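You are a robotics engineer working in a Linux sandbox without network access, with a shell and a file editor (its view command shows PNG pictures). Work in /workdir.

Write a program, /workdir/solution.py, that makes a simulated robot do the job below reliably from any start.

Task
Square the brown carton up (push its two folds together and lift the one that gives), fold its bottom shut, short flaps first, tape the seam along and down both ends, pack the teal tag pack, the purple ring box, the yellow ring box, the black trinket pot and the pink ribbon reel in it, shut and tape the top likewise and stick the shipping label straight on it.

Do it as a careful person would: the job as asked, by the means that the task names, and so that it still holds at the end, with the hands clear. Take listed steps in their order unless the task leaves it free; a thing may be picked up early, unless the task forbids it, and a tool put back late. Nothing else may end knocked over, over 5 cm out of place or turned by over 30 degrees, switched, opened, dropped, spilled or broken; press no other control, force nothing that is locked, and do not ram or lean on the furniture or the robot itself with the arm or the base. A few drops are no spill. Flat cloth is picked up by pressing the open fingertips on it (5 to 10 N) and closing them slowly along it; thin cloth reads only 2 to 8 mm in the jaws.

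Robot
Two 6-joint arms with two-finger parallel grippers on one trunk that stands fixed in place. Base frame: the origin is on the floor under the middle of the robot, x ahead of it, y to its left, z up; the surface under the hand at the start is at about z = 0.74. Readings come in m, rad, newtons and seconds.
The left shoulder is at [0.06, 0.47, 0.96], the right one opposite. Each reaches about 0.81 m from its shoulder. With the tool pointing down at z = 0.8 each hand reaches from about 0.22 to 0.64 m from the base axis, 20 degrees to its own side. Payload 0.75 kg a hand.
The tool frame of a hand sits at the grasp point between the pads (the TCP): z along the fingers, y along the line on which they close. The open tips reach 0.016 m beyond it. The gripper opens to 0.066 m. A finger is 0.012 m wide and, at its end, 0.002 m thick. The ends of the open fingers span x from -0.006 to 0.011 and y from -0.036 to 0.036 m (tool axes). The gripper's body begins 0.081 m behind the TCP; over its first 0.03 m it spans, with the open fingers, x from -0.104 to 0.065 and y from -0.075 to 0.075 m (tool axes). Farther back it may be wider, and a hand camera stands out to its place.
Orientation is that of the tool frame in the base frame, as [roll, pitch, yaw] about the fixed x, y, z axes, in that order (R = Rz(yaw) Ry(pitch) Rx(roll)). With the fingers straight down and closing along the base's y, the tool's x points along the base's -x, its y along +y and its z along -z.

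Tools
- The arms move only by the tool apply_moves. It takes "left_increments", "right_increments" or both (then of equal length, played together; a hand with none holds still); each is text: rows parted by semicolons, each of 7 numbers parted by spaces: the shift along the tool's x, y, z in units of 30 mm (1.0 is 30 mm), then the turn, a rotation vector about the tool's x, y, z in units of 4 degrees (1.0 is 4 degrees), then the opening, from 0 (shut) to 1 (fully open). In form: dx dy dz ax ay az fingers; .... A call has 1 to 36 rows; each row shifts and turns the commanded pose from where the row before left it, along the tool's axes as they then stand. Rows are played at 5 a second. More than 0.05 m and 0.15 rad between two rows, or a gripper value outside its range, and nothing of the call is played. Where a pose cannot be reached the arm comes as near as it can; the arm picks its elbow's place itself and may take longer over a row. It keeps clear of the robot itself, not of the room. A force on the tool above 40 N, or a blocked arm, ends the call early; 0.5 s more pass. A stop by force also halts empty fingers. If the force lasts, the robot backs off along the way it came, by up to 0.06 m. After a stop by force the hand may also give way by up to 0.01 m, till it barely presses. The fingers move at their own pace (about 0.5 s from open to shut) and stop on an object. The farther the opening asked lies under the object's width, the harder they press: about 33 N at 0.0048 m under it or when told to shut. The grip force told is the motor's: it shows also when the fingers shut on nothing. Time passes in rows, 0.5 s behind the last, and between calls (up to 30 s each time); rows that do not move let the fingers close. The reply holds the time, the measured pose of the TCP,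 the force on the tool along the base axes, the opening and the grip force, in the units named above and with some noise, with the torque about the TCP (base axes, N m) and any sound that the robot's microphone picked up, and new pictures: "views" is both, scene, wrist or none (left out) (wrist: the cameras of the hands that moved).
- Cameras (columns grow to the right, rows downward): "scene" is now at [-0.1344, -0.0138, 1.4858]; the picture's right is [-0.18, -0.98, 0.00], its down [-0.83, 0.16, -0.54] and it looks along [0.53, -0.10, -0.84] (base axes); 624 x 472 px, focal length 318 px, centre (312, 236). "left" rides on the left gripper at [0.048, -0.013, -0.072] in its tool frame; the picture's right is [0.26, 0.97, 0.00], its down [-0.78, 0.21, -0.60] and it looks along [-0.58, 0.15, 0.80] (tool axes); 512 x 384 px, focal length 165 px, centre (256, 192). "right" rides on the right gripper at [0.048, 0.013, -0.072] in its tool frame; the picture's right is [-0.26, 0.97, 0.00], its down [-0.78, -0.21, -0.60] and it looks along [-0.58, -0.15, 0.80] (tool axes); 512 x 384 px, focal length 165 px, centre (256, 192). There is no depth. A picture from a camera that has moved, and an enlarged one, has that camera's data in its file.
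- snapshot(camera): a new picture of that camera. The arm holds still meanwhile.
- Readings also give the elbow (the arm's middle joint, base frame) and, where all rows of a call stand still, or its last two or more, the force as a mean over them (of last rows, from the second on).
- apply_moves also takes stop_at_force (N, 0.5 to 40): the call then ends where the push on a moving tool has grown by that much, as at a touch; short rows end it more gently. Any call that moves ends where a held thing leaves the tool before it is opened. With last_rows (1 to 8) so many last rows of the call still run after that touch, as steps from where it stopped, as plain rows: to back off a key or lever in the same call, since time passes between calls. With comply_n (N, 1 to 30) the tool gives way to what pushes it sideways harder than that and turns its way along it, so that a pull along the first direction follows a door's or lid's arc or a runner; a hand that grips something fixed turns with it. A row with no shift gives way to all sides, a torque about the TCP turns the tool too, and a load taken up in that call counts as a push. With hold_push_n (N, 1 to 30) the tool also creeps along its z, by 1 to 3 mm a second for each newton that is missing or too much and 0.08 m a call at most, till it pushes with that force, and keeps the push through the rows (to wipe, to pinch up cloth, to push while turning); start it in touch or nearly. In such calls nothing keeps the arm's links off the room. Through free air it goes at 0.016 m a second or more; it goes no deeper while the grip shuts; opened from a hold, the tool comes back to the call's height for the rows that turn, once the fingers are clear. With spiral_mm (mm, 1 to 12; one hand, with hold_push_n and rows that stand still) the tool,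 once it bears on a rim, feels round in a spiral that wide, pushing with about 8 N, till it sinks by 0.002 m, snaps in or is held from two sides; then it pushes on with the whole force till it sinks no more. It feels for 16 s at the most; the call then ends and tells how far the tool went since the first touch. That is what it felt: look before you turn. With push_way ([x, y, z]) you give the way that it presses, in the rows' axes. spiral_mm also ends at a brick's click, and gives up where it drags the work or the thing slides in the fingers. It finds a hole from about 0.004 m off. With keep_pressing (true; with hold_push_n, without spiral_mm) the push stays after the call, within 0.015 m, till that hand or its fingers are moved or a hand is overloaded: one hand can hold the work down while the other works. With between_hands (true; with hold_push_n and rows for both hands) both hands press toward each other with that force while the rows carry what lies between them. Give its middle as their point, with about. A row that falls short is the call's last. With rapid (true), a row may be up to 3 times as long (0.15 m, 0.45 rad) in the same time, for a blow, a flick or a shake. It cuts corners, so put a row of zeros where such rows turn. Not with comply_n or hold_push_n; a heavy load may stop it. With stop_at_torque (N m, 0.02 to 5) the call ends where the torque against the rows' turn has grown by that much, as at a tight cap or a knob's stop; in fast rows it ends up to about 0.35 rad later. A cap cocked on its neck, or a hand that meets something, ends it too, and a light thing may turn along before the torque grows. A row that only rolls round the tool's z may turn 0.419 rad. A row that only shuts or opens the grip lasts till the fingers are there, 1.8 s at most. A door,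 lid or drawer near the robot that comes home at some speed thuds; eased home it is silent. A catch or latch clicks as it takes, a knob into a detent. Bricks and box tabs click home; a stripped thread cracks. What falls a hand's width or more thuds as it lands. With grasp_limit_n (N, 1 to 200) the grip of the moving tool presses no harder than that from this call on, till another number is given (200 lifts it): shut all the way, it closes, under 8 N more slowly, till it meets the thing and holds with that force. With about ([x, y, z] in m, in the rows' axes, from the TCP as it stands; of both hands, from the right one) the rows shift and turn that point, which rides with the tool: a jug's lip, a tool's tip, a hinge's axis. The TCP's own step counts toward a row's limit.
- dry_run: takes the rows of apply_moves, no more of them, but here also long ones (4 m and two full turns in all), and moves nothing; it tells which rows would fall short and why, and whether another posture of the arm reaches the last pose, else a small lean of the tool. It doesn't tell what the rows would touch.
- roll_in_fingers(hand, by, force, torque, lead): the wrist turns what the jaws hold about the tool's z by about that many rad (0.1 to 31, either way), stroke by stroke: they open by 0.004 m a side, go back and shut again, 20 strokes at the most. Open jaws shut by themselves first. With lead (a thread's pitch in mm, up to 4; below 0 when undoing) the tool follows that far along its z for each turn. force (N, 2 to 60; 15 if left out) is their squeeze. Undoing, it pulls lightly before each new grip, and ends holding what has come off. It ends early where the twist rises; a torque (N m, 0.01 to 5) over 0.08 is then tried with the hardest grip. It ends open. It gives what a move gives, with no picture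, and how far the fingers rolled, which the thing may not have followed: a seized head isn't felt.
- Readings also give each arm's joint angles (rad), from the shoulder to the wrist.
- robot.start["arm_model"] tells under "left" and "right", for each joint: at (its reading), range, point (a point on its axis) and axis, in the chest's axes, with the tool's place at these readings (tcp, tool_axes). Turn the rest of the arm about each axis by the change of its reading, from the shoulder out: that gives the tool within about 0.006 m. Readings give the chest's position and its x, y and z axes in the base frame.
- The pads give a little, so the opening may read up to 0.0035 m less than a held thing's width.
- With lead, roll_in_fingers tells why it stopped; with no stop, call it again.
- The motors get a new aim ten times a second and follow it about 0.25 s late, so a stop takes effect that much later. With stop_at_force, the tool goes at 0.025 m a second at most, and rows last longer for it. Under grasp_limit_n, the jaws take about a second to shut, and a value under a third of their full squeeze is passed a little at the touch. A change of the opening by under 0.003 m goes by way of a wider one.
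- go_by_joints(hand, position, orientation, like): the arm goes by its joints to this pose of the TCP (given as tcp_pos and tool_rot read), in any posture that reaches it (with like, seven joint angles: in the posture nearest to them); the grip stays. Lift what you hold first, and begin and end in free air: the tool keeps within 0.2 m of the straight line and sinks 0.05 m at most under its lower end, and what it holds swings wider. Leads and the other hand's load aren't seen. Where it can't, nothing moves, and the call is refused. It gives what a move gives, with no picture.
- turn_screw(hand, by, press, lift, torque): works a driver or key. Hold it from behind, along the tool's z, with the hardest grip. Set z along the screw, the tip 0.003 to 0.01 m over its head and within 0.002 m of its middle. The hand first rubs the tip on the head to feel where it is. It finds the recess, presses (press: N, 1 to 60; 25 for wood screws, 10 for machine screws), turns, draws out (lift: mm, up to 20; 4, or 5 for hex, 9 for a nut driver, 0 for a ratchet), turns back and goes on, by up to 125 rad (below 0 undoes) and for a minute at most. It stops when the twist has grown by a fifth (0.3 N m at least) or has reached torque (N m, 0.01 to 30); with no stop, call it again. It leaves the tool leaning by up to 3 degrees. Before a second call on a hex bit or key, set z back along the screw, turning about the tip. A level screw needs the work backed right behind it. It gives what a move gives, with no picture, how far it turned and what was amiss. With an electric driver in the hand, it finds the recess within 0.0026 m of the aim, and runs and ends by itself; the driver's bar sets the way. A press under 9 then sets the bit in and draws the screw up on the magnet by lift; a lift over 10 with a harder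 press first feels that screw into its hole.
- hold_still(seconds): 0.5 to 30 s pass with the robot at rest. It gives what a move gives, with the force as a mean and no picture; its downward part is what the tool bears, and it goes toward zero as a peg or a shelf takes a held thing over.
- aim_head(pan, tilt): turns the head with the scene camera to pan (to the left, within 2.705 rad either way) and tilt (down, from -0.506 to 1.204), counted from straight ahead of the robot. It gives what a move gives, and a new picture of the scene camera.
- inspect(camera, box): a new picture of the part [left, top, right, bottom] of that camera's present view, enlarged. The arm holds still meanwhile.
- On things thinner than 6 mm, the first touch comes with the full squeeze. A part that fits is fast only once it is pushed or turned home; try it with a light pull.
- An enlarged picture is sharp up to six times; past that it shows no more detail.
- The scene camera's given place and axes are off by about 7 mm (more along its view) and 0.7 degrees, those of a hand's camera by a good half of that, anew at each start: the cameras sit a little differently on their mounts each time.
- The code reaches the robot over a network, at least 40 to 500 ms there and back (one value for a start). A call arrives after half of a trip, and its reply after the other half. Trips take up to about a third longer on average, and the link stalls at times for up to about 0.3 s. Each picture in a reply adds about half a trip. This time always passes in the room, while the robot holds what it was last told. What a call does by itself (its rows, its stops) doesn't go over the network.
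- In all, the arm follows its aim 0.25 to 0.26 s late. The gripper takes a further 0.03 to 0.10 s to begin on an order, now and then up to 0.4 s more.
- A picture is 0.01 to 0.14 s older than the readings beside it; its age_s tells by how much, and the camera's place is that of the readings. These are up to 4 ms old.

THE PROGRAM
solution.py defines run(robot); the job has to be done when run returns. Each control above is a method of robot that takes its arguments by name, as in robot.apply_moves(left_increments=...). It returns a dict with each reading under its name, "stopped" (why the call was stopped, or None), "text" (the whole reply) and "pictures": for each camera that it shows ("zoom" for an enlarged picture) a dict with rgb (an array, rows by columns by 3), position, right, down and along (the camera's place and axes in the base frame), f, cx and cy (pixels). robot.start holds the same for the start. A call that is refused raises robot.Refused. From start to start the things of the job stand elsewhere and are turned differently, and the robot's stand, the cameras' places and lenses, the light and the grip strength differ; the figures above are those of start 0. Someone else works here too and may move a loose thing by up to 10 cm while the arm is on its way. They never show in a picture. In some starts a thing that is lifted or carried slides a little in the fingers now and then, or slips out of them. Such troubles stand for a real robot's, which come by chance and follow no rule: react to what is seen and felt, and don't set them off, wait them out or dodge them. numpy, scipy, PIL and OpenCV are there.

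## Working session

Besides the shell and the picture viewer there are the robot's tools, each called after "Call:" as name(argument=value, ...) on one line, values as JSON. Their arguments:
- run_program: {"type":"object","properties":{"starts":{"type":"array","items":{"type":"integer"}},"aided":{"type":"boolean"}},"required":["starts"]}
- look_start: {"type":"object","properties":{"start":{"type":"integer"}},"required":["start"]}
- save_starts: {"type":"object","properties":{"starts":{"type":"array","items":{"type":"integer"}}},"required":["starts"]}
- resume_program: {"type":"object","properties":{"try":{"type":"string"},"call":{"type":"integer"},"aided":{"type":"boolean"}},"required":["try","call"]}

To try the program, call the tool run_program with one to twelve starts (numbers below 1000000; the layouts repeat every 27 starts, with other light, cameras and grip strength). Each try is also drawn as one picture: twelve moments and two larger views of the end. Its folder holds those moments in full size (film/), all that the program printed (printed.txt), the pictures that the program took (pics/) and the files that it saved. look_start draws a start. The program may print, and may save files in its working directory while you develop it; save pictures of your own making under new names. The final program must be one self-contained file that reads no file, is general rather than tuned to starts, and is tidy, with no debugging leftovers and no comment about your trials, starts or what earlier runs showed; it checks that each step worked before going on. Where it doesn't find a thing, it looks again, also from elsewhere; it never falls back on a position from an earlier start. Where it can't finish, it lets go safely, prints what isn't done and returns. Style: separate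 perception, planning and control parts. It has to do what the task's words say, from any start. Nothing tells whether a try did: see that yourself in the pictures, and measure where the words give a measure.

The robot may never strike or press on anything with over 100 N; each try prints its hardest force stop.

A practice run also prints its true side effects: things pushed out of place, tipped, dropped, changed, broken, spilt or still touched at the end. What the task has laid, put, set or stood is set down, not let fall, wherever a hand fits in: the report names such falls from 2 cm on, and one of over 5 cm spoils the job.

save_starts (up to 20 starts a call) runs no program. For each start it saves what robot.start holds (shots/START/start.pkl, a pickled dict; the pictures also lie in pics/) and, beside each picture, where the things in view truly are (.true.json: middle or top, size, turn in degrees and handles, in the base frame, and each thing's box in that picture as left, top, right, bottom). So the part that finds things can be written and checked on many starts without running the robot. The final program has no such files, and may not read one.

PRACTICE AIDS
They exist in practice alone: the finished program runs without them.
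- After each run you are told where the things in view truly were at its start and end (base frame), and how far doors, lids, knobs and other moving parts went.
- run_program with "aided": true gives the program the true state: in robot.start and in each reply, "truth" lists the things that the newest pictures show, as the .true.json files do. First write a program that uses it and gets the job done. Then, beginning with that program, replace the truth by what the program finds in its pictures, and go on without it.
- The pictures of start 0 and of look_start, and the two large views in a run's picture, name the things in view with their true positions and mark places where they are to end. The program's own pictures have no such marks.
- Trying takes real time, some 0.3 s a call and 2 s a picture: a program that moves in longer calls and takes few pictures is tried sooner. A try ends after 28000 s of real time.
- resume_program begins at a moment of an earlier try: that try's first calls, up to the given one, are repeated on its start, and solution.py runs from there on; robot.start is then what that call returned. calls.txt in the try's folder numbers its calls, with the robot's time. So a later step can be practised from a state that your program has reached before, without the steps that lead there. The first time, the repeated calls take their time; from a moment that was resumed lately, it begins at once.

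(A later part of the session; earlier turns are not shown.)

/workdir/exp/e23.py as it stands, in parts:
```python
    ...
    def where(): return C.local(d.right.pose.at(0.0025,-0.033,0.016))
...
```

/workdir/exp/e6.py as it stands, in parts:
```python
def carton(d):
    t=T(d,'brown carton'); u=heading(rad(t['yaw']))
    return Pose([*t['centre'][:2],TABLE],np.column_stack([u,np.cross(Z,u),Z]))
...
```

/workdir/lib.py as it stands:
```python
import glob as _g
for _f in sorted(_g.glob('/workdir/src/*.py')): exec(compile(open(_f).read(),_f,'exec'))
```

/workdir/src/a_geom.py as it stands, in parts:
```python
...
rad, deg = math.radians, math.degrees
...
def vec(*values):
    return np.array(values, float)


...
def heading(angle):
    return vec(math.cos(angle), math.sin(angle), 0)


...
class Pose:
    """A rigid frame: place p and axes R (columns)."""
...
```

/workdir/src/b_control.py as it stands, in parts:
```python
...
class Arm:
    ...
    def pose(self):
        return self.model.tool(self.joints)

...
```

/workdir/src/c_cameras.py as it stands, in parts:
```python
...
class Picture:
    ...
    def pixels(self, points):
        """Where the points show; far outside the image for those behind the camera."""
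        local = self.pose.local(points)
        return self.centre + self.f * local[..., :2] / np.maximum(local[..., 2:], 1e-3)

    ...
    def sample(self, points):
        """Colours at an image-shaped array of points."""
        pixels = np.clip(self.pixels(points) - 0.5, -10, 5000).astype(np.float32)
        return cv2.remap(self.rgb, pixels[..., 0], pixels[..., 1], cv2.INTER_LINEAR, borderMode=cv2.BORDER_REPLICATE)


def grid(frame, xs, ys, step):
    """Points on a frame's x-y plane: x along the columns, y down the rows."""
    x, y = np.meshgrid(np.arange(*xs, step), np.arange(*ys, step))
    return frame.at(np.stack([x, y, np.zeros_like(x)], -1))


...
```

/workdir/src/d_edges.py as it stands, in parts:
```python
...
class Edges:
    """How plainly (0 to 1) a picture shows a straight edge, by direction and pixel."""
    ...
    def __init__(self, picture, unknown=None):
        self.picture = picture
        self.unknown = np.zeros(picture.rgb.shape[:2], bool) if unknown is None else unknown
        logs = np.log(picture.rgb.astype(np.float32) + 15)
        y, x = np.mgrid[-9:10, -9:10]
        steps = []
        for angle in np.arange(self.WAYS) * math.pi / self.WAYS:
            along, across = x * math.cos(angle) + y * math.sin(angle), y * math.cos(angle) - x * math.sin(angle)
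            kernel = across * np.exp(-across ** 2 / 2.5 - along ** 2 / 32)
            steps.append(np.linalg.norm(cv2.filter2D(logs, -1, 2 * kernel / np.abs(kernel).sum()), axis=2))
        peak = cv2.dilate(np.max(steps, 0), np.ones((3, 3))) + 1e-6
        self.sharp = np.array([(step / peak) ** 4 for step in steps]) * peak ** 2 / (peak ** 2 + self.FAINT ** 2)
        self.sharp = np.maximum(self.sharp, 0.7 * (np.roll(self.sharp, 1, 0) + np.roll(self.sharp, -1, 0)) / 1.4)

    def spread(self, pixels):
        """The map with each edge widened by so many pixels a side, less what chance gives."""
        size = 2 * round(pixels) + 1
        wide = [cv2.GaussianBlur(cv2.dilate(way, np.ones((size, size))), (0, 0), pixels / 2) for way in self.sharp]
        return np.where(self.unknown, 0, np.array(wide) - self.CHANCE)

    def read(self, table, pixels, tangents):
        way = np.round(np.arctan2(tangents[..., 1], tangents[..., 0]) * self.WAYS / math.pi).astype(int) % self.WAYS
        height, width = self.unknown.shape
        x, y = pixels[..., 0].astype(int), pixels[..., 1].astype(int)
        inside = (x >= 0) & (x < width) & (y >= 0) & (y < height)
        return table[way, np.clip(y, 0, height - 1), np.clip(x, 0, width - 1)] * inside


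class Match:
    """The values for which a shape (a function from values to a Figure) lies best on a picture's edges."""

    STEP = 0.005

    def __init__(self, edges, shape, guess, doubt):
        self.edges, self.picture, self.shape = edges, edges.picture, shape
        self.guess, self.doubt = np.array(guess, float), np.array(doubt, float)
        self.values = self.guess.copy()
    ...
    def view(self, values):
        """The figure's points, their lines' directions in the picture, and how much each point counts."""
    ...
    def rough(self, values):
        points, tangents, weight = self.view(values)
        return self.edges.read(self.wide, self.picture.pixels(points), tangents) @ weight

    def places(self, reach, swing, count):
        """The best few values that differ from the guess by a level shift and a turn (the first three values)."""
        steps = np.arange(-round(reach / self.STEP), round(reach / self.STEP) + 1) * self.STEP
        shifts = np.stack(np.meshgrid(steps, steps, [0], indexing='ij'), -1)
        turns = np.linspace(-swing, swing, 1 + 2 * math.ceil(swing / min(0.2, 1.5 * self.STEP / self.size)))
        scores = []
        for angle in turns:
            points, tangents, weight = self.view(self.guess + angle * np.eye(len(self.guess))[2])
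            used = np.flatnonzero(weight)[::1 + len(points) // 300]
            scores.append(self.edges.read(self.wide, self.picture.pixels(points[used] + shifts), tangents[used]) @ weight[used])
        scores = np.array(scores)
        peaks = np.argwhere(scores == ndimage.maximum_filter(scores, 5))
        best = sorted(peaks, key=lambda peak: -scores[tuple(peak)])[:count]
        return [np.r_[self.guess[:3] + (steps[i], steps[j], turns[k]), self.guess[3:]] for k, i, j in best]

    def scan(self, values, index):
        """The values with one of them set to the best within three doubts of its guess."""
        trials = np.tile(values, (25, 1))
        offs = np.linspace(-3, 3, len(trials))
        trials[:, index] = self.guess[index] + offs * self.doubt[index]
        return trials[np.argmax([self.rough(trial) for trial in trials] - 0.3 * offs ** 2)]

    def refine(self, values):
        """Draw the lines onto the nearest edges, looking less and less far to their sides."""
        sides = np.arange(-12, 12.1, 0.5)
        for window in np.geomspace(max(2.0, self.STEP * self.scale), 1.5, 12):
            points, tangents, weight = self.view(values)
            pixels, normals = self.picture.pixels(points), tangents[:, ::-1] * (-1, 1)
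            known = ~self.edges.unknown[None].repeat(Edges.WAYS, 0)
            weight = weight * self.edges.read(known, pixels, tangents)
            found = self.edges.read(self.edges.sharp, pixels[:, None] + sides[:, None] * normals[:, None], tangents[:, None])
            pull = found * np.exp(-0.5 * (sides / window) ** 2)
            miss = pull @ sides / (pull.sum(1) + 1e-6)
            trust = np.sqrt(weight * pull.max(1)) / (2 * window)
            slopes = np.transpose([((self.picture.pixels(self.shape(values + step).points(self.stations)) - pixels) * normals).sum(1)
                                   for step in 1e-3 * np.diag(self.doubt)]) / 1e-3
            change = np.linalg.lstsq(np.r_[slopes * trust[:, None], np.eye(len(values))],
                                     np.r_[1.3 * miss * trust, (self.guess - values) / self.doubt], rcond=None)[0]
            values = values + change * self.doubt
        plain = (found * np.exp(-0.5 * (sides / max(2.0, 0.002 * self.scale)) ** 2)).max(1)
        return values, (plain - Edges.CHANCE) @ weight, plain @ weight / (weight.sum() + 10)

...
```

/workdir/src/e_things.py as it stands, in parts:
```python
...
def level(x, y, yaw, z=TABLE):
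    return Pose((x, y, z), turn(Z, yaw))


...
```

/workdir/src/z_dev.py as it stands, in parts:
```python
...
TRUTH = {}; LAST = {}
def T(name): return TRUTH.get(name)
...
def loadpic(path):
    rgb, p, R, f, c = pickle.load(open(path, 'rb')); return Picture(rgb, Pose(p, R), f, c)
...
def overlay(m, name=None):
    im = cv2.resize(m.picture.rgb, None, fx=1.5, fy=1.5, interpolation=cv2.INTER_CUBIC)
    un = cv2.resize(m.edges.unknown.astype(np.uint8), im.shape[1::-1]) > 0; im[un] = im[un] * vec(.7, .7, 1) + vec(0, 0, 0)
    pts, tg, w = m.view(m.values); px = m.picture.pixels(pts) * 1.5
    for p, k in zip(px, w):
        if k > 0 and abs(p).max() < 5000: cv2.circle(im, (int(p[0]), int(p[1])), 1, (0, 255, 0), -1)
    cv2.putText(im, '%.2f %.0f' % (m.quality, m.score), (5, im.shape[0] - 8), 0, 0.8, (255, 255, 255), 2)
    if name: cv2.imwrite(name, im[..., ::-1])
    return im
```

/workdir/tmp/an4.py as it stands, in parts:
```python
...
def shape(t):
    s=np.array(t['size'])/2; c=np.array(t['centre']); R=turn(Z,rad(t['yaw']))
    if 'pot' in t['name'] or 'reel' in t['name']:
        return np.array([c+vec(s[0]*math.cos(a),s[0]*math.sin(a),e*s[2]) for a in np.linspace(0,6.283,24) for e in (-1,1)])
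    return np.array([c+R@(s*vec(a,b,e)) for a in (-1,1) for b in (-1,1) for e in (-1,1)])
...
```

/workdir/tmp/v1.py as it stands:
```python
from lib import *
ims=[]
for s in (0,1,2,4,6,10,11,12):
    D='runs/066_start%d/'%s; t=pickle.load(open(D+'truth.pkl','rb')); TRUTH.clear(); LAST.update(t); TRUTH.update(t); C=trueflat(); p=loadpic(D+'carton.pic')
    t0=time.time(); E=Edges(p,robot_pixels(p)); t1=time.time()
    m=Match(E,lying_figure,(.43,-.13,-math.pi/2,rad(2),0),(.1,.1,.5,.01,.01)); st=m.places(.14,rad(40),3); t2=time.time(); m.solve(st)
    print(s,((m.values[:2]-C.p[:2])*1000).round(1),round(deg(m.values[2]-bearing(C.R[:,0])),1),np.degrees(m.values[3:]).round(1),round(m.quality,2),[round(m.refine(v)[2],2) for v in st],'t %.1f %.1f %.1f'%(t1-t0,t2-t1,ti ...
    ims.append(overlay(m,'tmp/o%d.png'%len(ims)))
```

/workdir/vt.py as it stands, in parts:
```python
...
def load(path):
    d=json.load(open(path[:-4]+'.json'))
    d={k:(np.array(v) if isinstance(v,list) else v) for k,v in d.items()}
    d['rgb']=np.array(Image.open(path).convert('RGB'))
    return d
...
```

View /workdir/tmp/m.png

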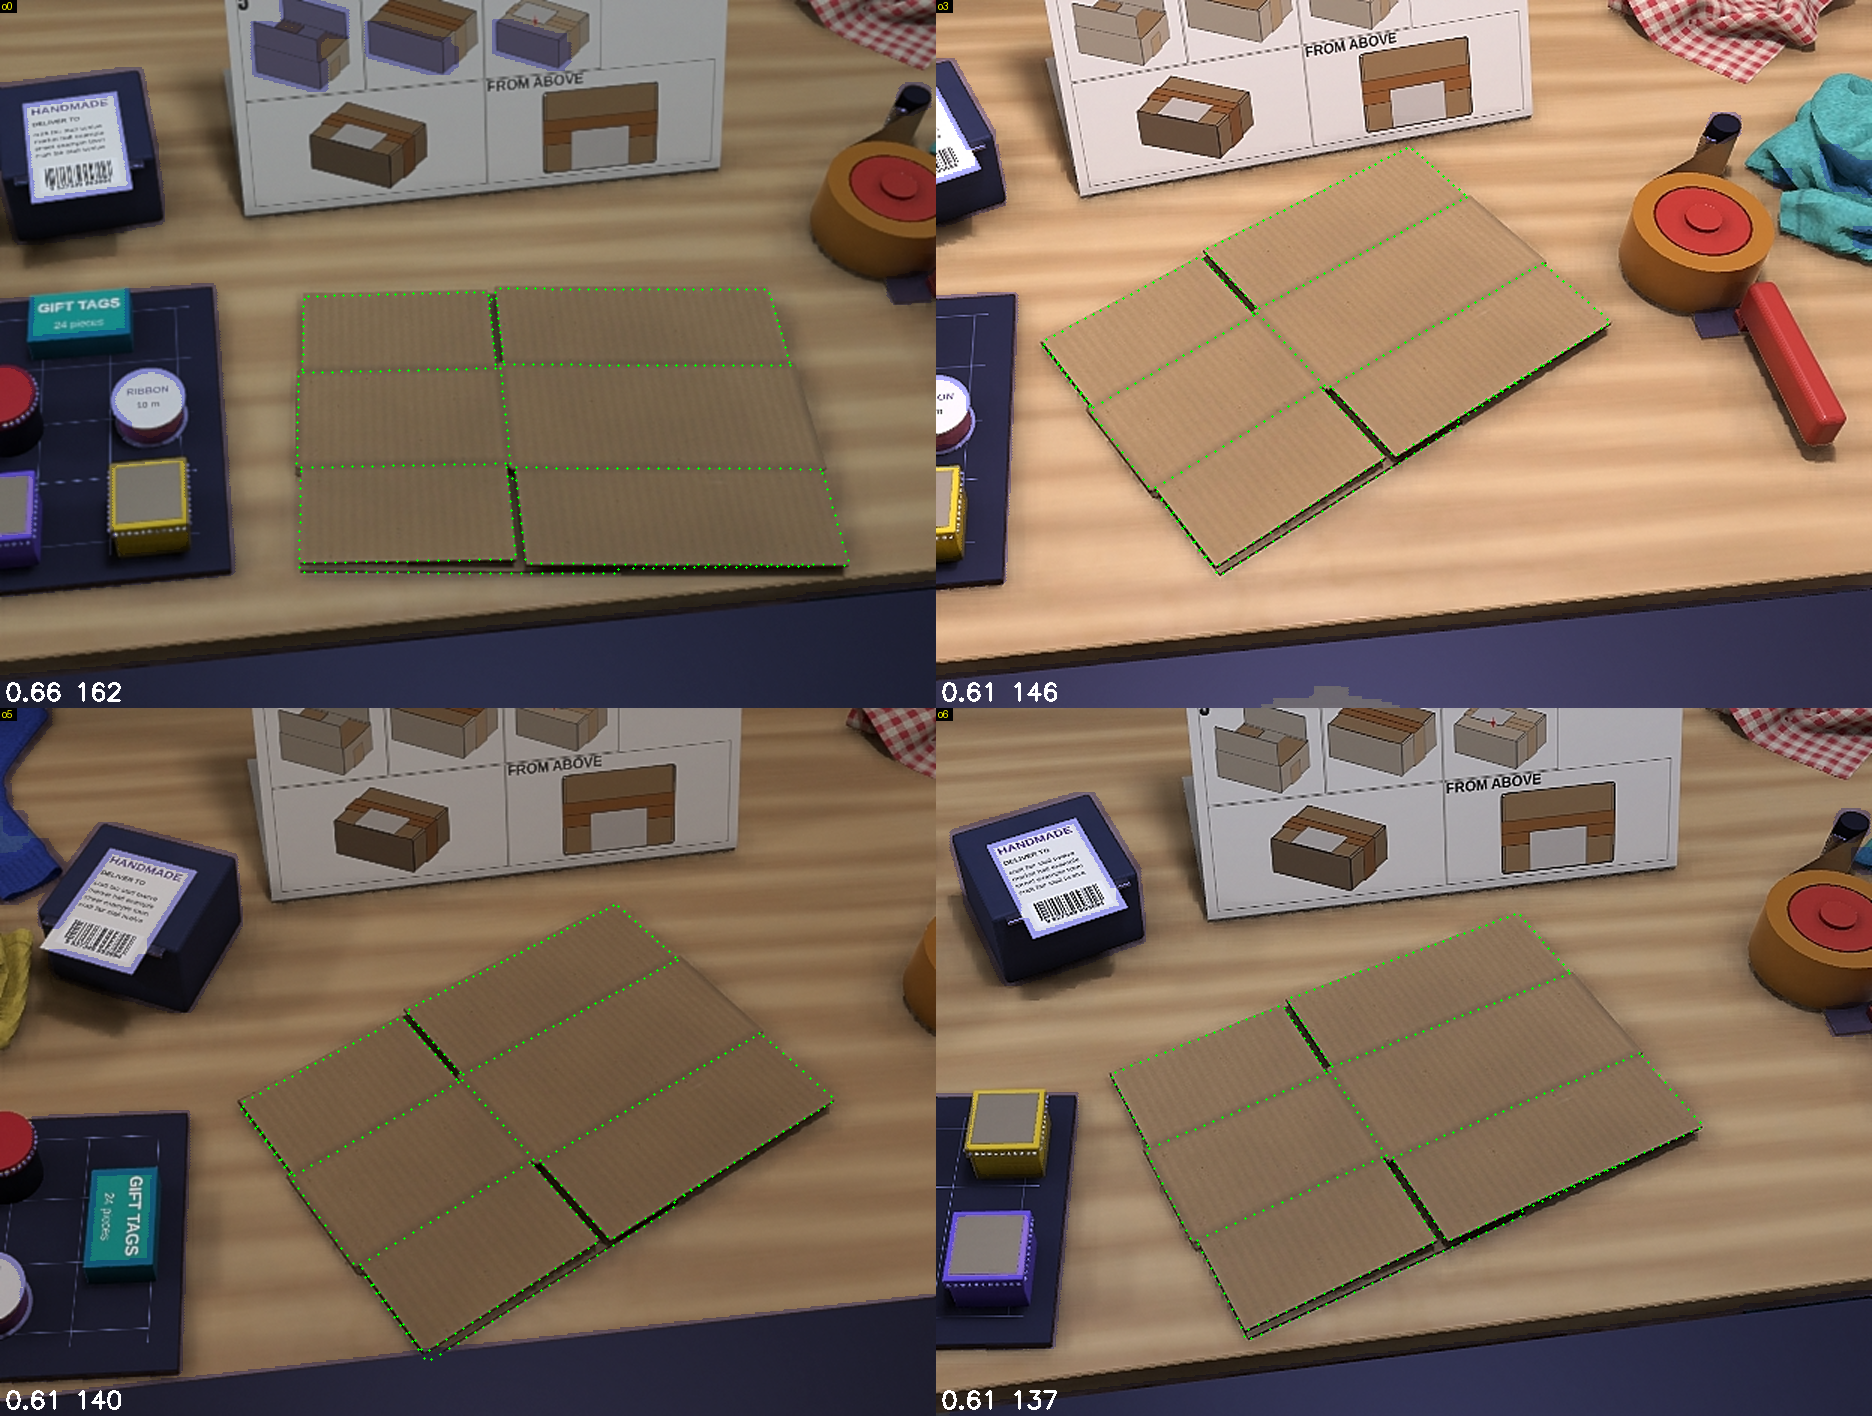

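```bash
cd /workdir && ls runs/066_start11/pics | tr '\n' ' '; cat runs/066_start11/pics/006_left.json 2>/dev/null | head -c 900; echo; head -c 1200 runs/066_start11/calls.txt; echo; cat runs/066_start11/printed.txt; ls tmp | tr '\n' ' '; python3 - <<'E'
from lib import *
for s in (0,1,2,4,6,10,11,12):
    st=pickle.load(open('runs/066_start%d/ck_cal.pkl'%s,'rb')); print(s,(st['cal']*1000).round(0).astype(int).tolist(), st['reading']['chest position'],st['reading']['chest axes'])
E
```

```text
000_left.json 000_left.png 000_right.json 000_right.png 000_scene.json 000_scene.png 001_scene.json 001_scene.png 005_left.json 005_left.png 006_right.json 006_right.png 011_left.json 011_left.png 012_right.json 012_right.png 016_left.json 016_left.png 017_right.json 017_right.png 022_left.json 022_left.png 023_right.json 023_right.png 028_left.json 028_left.png 029_right.json 029_right.png 034_left.json 034_left.png 035_right.json 035_right.png 038_zoom.json 038_zoom.png 039_zoom.json 039_zoom.png 040_zoom.json 040_zoom.png 041_zoom.json 041_zoom.png 043_zoom.json 043_zoom.png 044_zoom.json 044_zoom.png 045_zoom.json 045_zoom.png 046_scene.json 046_scene.png 
1 1.3 s aim_head
2 1.7 s dry_run
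3 3.6 s apply_moves
4 4.8 s hold_still
5 5.0 s snapshot
6 5.2 s snapshot
7 5.6 s dry_run
8 8.4 s apply_moves
9 9.6 s hold_still
10 9.7 s snapshot
11 10.0 s snapshot
12 10.3 s dry_run
13 11.9 s apply_moves
14 13.1 s hold_still
15 13.2 s snapshot
16 13.5 s snapshot
17 13.8 s dry_run
18 17.5 s apply_moves
19 18.7 s hold_still
20 18.9 s snapshot
21 19.1 s snapshot
22 19.4 s dry_run
23 22.1 s apply_moves
24 23.2 s hold_still
25 23.4 s snapshot
26 23.6 s snapshot
27 24.0 s dry_run
28 27.4 s apply_moves
29 28.6 s hold_still
30 28.8 s snapshot
31 29.0 s snapshot
32 29.3 s dry_run
33 31.6 s apply_moves
34 31.8 s inspect
35 32.0 s inspect
36 32.3 s inspect
37 46.0 s inspect
38 46.3 s inspect
39 46.5 s inspect
40 46.8 s inspect
41 47.1 s snapshot

calibration 1390 [138  92  63  86 175 101 122  85  68 141  74 116  74  36  19] 0.0006 0.9
CHECKPOINT cal call 36 t 31.6
a.png an1.py an2.py an3.py an4.py an5.py an6.py an7.py b.png ba.py c.py design.py m.png m2.png o0.png o1.png o2.png o3.png o4.png o5.png o6.png o7.png t.py v1.py 0 [20, 0, -9, -50, 15, 23, 1, 4, -3, -8, 3, 4, -16, -6, -3, 35, 16, 6, 3, -1, -6, -6, 7, 5, -4, 2, -1, -1, -6, -13] [-0.0001, -0.0002, 0.96] [[1.0, 0.0, 0.0], [0.0, 1.0, 0.0], [0.0, 0.0, 1.0]]
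1 [0, -5, 7, 26, -2, -10, 1, 2, -1, -6, -1, -2, -1, 1, -1, 20, -36, 93, 3, -2, -3, -1, -7, 2, 0, -2, 2, 8, -1, -2] [-0.0001, 0.0, 0.9601] [[1.0, 0.0, 0.0], [0.0, 1.0, 0.0], [0.0, 0.0, 1.0]]
2 [1, 4, -8, -20, 5, -8, -4, 3, -1, 0, 0, 0, 1, -1, 6, -25, 6, -66, 0, -2, 4, 0, -3, -8, 1, 4, 12, -10, 2, 4] [0.0, 0.0, 0.96] [[1.0, 0.0, 0.0], [0.0, 1.0, 0.0], [0.0, 0.0, 1.0]]
4 [4, 1, 3, 22, 27, -33, -2, -3, -1, -5, 0, -2, 1, -2, 0, 36, -14, 12, 2, -5, -3, 2, -1, 0, -1, 5, 4, -1, -4, -23] [0.0, -0.0, 0.9601] [[1.0, 0.0, 0.0], [0.0, 1.0, 0.0], [0.0, 0.0, 1.0]]
6 [-8, 0, -4, 25, 2, 0, -1, 0, -3, 2, -1, -1, 8, -3, -4, -22, -11, -11, 3, 2, -4, -1, 1, -1, -2, -4, -8, 0, -9, -2] [-0.0, -0.0, 0.9599] [[1.0, 0.0, 0.0], [0.0, 1.0, 0.0], [0.0, 0.0, 1.0]]
10 [10, -2, -9, -45, -5, 29, 0, -1, -5, 6, -1, 2, -13, -10, 8, 18, -4, -5, 3, 5, 3, 4, -4, -4, 0, -3, 4, 2, -6, 6] [-0.0001, 0.0002, 0.9599] [[1.0, 0.0, 0.0], [0.0, 1.0, 0.0], [0.0, 0.0, 1.0]]
11 [12, 2, 1, -14, 31, 23, 1, 0, 4, 2, -9, -5, 14, 2, 5, -21, 4, -5, 0, 2, 1, -8, 1, 0, 0, 2, 1, -10, -3, 5] [-0.0001, 0.0, 0.9598] [[1.0, 0.0, 0.0], [0.0, 1.0, 0.0], [0.0, 0.0, 1.0]]
12 [27, 2, -6, -88, 11, -50, -1, 3, 7, -1, 2, -3, -7, 2, 5, -2, 20, -48, 3, -2, -1, -3, 6, 0, 2, -2, 12, -2, -1, 6] [0.0001, 0.0001, 0.9599] [[1.0, 0.0, 0.0], [0.0, 1.0, 0.0], [0.0, 0.0, 1.0]]
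```

```bash
cd /workdir && nproc && python3 - <<'E'
from lib import *
p=loadpic('runs/066_start0/carton.pic'); print(p.rgb.shape,p.rgb.dtype, cv2.getNumThreads())
def tm(n,f):
    t=time.process_time(); r=f(); print(n,round(time.process_time()-t,3)); return r
logs=tm('log',lambda:np.log(p.rgb.astype(np.float32)+15))
k=np.random.rand(19,19).astype(np.float32)
a=tm('filt19',lambda:cv2.filter2D(logs,-1,k))
tm('norm',lambda:np.linalg.norm(a,axis=2))
tm('norm2',lambda:np.sqrt(cv2.transform(a*a,np.ones((1,3),np.float32))))
tm('filt11',lambda:cv2.filter2D(logs,-1,k[:11,:11]))
k2=np.eye(11,dtype=np.float32)
tm('line11',lambda:cv2.filter2D(logs,-1,k2))
b=a[...,0].copy()
tm('pow',lambda:b**4); tm('sq',lambda:np.square(np.square(b)))
tm('dil',lambda:cv2.dilate(b,np.ones((7,7))));tm('blur',lambda:cv2.GaussianBlur(b,(0,0),2))
tm('gx',lambda:cv2.Sobel(logs,-1,1,0))
E
python3 - <<'E'
from lib import *
np.set_printoptions(precision=2)
for s in (0,1,2,4,6,10,11,12):
    D='runs/066_start%d/'%s; t=pickle.load(open(D+'truth.pkl','rb')); p=loadpic(D+'goods.pic'); sc=loadpic(D+'scene.pic')
    tab=np.median(sc.sample(grid(level(0,0,0),(.3,.6),(-.6,.0),.004)).reshape(-1,3),0)
    card=np.percentile(sc.sample(grid(level(0,0,0,.85),(.68,.72),(-.2,.0),.002)).reshape(-1,3),70,axis=0)
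    def col(n,off=(0,0),pp=p):
        o=t[n]; F=level(*o['centre'][:2],rad(o['yaw']),o['foot_top_z'][1]); return np.median(pp.sample(grid(F,(off[0]-.008,off[0]+.008),(off[1]-.008,off[1]+.008),.001)).reshape(-1,3),0)
    print(s,'tab',tab,'card',card,'|',*[(col(n)/tab*vec(190,150,110)).round().astype(int) for n in ('teal tag pack','purple ring box','black trinket pot','pink ribbon reel')])
E
```

```text
2
(472, 624, 3) uint8 2
log 0.009
filt19 0.254
norm 0.014
norm2 0.003
filt11 0.012
line11 0.003
pow 0.001
sq 0.001
dil 0.002
blur 0.002
gx 0.001
0 tab [141. 119.  91.] card [128. 121. 104.] | [ 34 175 166] [155 140 125] [197  48  58] [247 238 239]
1 tab [152. 120.  93.] card [198. 189. 190.] | [ 42 195 183] [171 155 137] [217  55  65] [271 265 264]
2 tab [167. 149. 122.] card [211. 222. 230.] | [ 35 164 151] [142 127 110] [187  45  54] [229 215 207]
4 tab [225. 178. 138.] card [255. 252. 252.] | [ 37 160 147] [142 126 110] [182  46  53] [214 209 202]
6 tab [203. 160. 122.] card [254. 239. 235.] | [ 47 187 174] [168 149 133] [211  54  63] [239 238 230]
10 tab [142. 112.  83.] card [153. 142. 133.] | [ 32 163 155] [140 127 113] [187  44  53] [229 221 221]
11 tab [161. 133. 105.] card [165. 141. 125.] | [ 42 168 158] [155 139 123] [189  46  56] [236 227 225]
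12 tab [163. 121.  89.] card [206.  185.3 179. ] | [ 36 175 166] [154 139 125] [195  47  57] [241 237 239]
```

```bash
cd /workdir && python3 - <<'E'
import re
s=open('src/d_edges.py').read()
a=s.index("        logs = np.log(picture.rgb"); b=s.index("    def spread(self")
s=s[:a]+'''        logs = cv2.GaussianBlur(np.log(picture.rgb.astype(np.float32) + 15), (0, 0), 0.8)
        right, down = cv2.Sobel(logs, -1, 1, 0, scale=0.35), cv2.Sobel(logs, -1, 0, 1, scale=0.35)
        steps = []
        for angle in np.arange(self.WAYS) * math.pi / self.WAYS:
            run = np.round(5 * heading(angle)[:2]).astype(int)
            line = cv2.line(np.zeros((11, 11), np.float32), 5 - run, 5 + run, 1)
            step = cv2.filter2D(down * math.cos(angle) - right * math.sin(angle), -1, line / line.sum())
            steps.append(cv2.transform(step * step, np.ones((1, 3), np.float32)))
        peak = cv2.dilate(np.max(steps, 0), np.ones((3, 3))) + 1e-9
        self.sharp = np.square(steps) / (peak * (peak + self.FAINT ** 2))
        self.known = np.broadcast_to(~self.unknown, self.sharp.shape)

'''+s[b:]
s=s.replace("""            known = ~self.edges.unknown[None].repeat(Edges.WAYS, 0)
            weight = weight * self.edges.read(known, pixels, tangents)""","""            weight = weight * self.edges.read(self.edges.known, pixels, tangents)""")
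s=s.replace("""        wide = [cv2.GaussianBlur(cv2.dilate(way, np.ones((size, size))), (0, 0), pixels / 2) for way in self.sharp]
        return np.where(self.unknown, 0, np.array(wide) - self.CHANCE)""","""        return self.known * np.array([cv2.blur(cv2.dilate(way, np.ones((size, size))), (size, size)) - self.CHANCE
                                      for way in self.sharp])""")
a=s.index("    def places(self"); b=s.index("    def scan(self")
s=s[:a]+'''    def places(self, reach, swing, count):
        """The best few values that differ from the guess by a level shift and a turn (the first three values)."""
        steps = np.arange(-round(reach / self.STEP), round(reach / self.STEP) + 1) * self.STEP
        shifts = np.stack(np.meshgrid(steps, steps, [0], indexing='ij'), -1) @ self.picture.pose.R
        turns = np.linspace(-swing, swing, 1 + 2 * math.ceil(swing / min(0.2, 2 * self.STEP / self.size)))
        scores = []
        for angle in turns:
            points, tangents, weight = self.view(self.guess + angle * np.eye(len(self.guess))[2])
            used = np.flatnonzero(weight)[::1 + np.count_nonzero(weight) // 200]
            local = self.picture.pose.local(points[used]).T.astype(np.float32)[:, None, None]
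            x, y, z = local + np.moveaxis(shifts, -1, 0).astype(np.float32)
            x, y = (float(centre) + float(self.picture.f) * side / z for centre, side in zip(self.picture.centre, (x, y)))
            scores.append(self.edges.read(self.wide, x, y, tangents[used]) @ weight[used] * weight.sum() / weight[used].sum())
        scores = np.array(scores)
        peaks = np.argwhere(scores == ndimage.maximum_filter(scores, 5))
        best = peaks[np.argsort(-scores[tuple(peaks.T)])[:count]]
        return [np.r_[self.guess[:3] + (steps[i], steps[j], turns[k]), self.guess[3:]] for k, i, j in best]

'''+s[b:]
a=s.index("    def read(self, table"); b=s.index("class Match:")
s=s[:a]+'''    def read(self, table, x, y, tangents):
        """The table's values at the pixels, for edges in these directions; nought outside the picture."""
        way = np.round(np.arctan2(tangents[..., 1], tangents[..., 0]) * self.WAYS / math.pi).astype(int) % self.WAYS
        height, width = self.known.shape[1:]
        inside = (x >= 0) & (x < width) & (y >= 0) & (y < height)
        return np.take(table, ((way * height + y.astype(int)) * width + x.astype(int)) * inside) * inside


'''+s[b:]
s=s.replace("self.edges.read(self.wide, self.picture.pixels(points), tangents)","self.edges.read(self.wide, *self.picture.pixels(points).T, tangents)")
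s=s.replace("self.edges.read(self.edges.known, pixels, tangents)","self.edges.read(self.edges.known, *pixels.T, tangents)")
s=s.replace("self.edges.read(self.edges.sharp, pixels[:, None] + sides[:, None] * normals[:, None], tangents[:, None])","self.edges.read(self.edges.sharp, *(pixels.T[..., None] + normals.T[..., None] * sides), tangents[:, None])")
s=s.replace("        self.unknown = np.zeros(picture.rgb.shape[:2], bool) if unknown is None else unknown\n","")
s=s.replace("self.known = np.broadcast_to(~self.unknown, self.sharp.shape)","self.known = np.ones(self.sharp.shape, bool) & (True if unknown is None else ~unknown)")
open('src/d_edges.py','w').write(s)
s=open('src/z_dev.py').read().replace("m.edges.unknown.astype","(~m.edges.known[0]).astype"); open('src/z_dev.py','w').write(s)
E
python3 - < tmp/v1.py; python3 - <<'E'
from lib import *
for s in (0,1,2,4,6,10,11,12):
    D='runs/066_start%d/'%s; t=pickle.load(open(D+'truth.pkl','rb')); p=loadpic(D+'goods.pic'); sc=loadpic(D+'scene.pic')
    tab=np.median(sc.sample(grid(level(0,0,0),(.3,.6),(-.6,.0),.004)).reshape(-1,3),0)
    out=[]
    for n,f in (('purple ring box',lambda c:c[:,2]-c[:,1]),('yellow ring box',lambda c:c[:,1]-c[:,2])):
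        o=t[n]; F=level(*o['centre'][:2],rad(o['yaw']),o['foot_top_z'][1]); c=p.sample(grid(F,(-.03,.03),(-.03,.03),.001)).reshape(-1,3)/tab*vec(190,150,110)
        out.append(np.median(c[f(c)>np.percentile(f(c),85)],0).round().astype(int))
    print(s,*out)
D='runs/066_start2/'; t=pickle.load(open(D+'truth.pkl','rb')); TRUTH.update(t); ims=[]
for n in ('teal tag pack','purple ring box','black trinket pot','pink ribbon reel'):
    o=t[n]; F=level(*o['centre'][:2],rad(o['yaw']),o['foot_top_z'][1])@Pose(R=np.diag([1,-1,-1])); ims.append(loadpic(D+'goods.pic').sample(grid(F,(-.05,.05),(-.05,.05),.00025)))
G=level(*t['red tape gun']['centre'][:2],rad(t['red tape gun']['yaw']),.793)@Pose((.142,-.051,0),np.diag([1,-1,-1]))
g=loadpic(D+'gun.pic').sample(grid(G,(-.34,.06),(-.14,.04),.00025)).copy()
for x in np.arange(-.3,.05,.05): cv2.line(g,(int((x+.34)/.00025),0),(int((x+.34)/.00025),720),(0,0,255),1)
for y in np.arange(-.1,.04,.05): cv2.line(g,(0,int((y+.14)/.00025)),(1600,int((y+.14)/.00025)),(0,0,255),1)
cv2.imwrite('tmp/m.png',np.vstack([np.hstack(ims)[:,:1600],g[:,:1600]])[...,::-1])
E
```

```text
0 [ 0.4 -1.8] -0.3 [2.4 0.3] 0.66 [np.float64(0.66), np.float64(0.52), np.float64(0.46)] t 0.4 1.5 1.2
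1 [3.8 2.1] 0.5 [ 2.5 -0. ] 0.59 [np.float64(0.59), np.float64(0.37), np.float64(0.37)] t 0.4 1.6 1.1
2 [-2.1 -2.8] -0.4 [2.2 0.1] 0.63 [np.float64(0.63), np.float64(0.39), np.float64(0.42)] t 0.2 1.6 1.2
4 [-1.4  5.9] 0.9 [2.3 0.1] 0.62 [np.float64(0.62), np.float64(0.36), np.float64(0.35)] t 0.2 1.9 1.2
6 [2.6 0.8] -0.1 [2.4 0.1] 0.61 [np.float64(0.61), np.float64(0.43), np.float64(0.45)] t 0.2 1.7 1.1
10 [ 0.  -1.8] -0.4 [2.4 0. ] 0.59 [np.float64(0.59), np.float64(0.41), np.float64(0.35)] t 0.2 1.8 1.1
11 [-7.3  3.5] 0.0 [2.2 0. ] 0.6 [np.float64(0.6), np.float64(0.39), np.float64(0.4)] t 0.2 1.6 1.2
12 [-5.5 -2.5] -0.6 [2.  0.1] 0.61 [np.float64(0.61), np.float64(0.46), np.float64(0.46)] t 0.3 1.6 1.2
0 [168 129 230] [234 198  62]
1 [190 148 255] [260 222  66]
2 [162 123 200] [221 183  50]
4 [158 121 197] [213 185  55]
6 [183 142 222] [238 209  66]
10 [159 122 219] [221 188  50]
11 [165 125 217] [232 195  68]
12 [167 128 231] [232 198  58]
```

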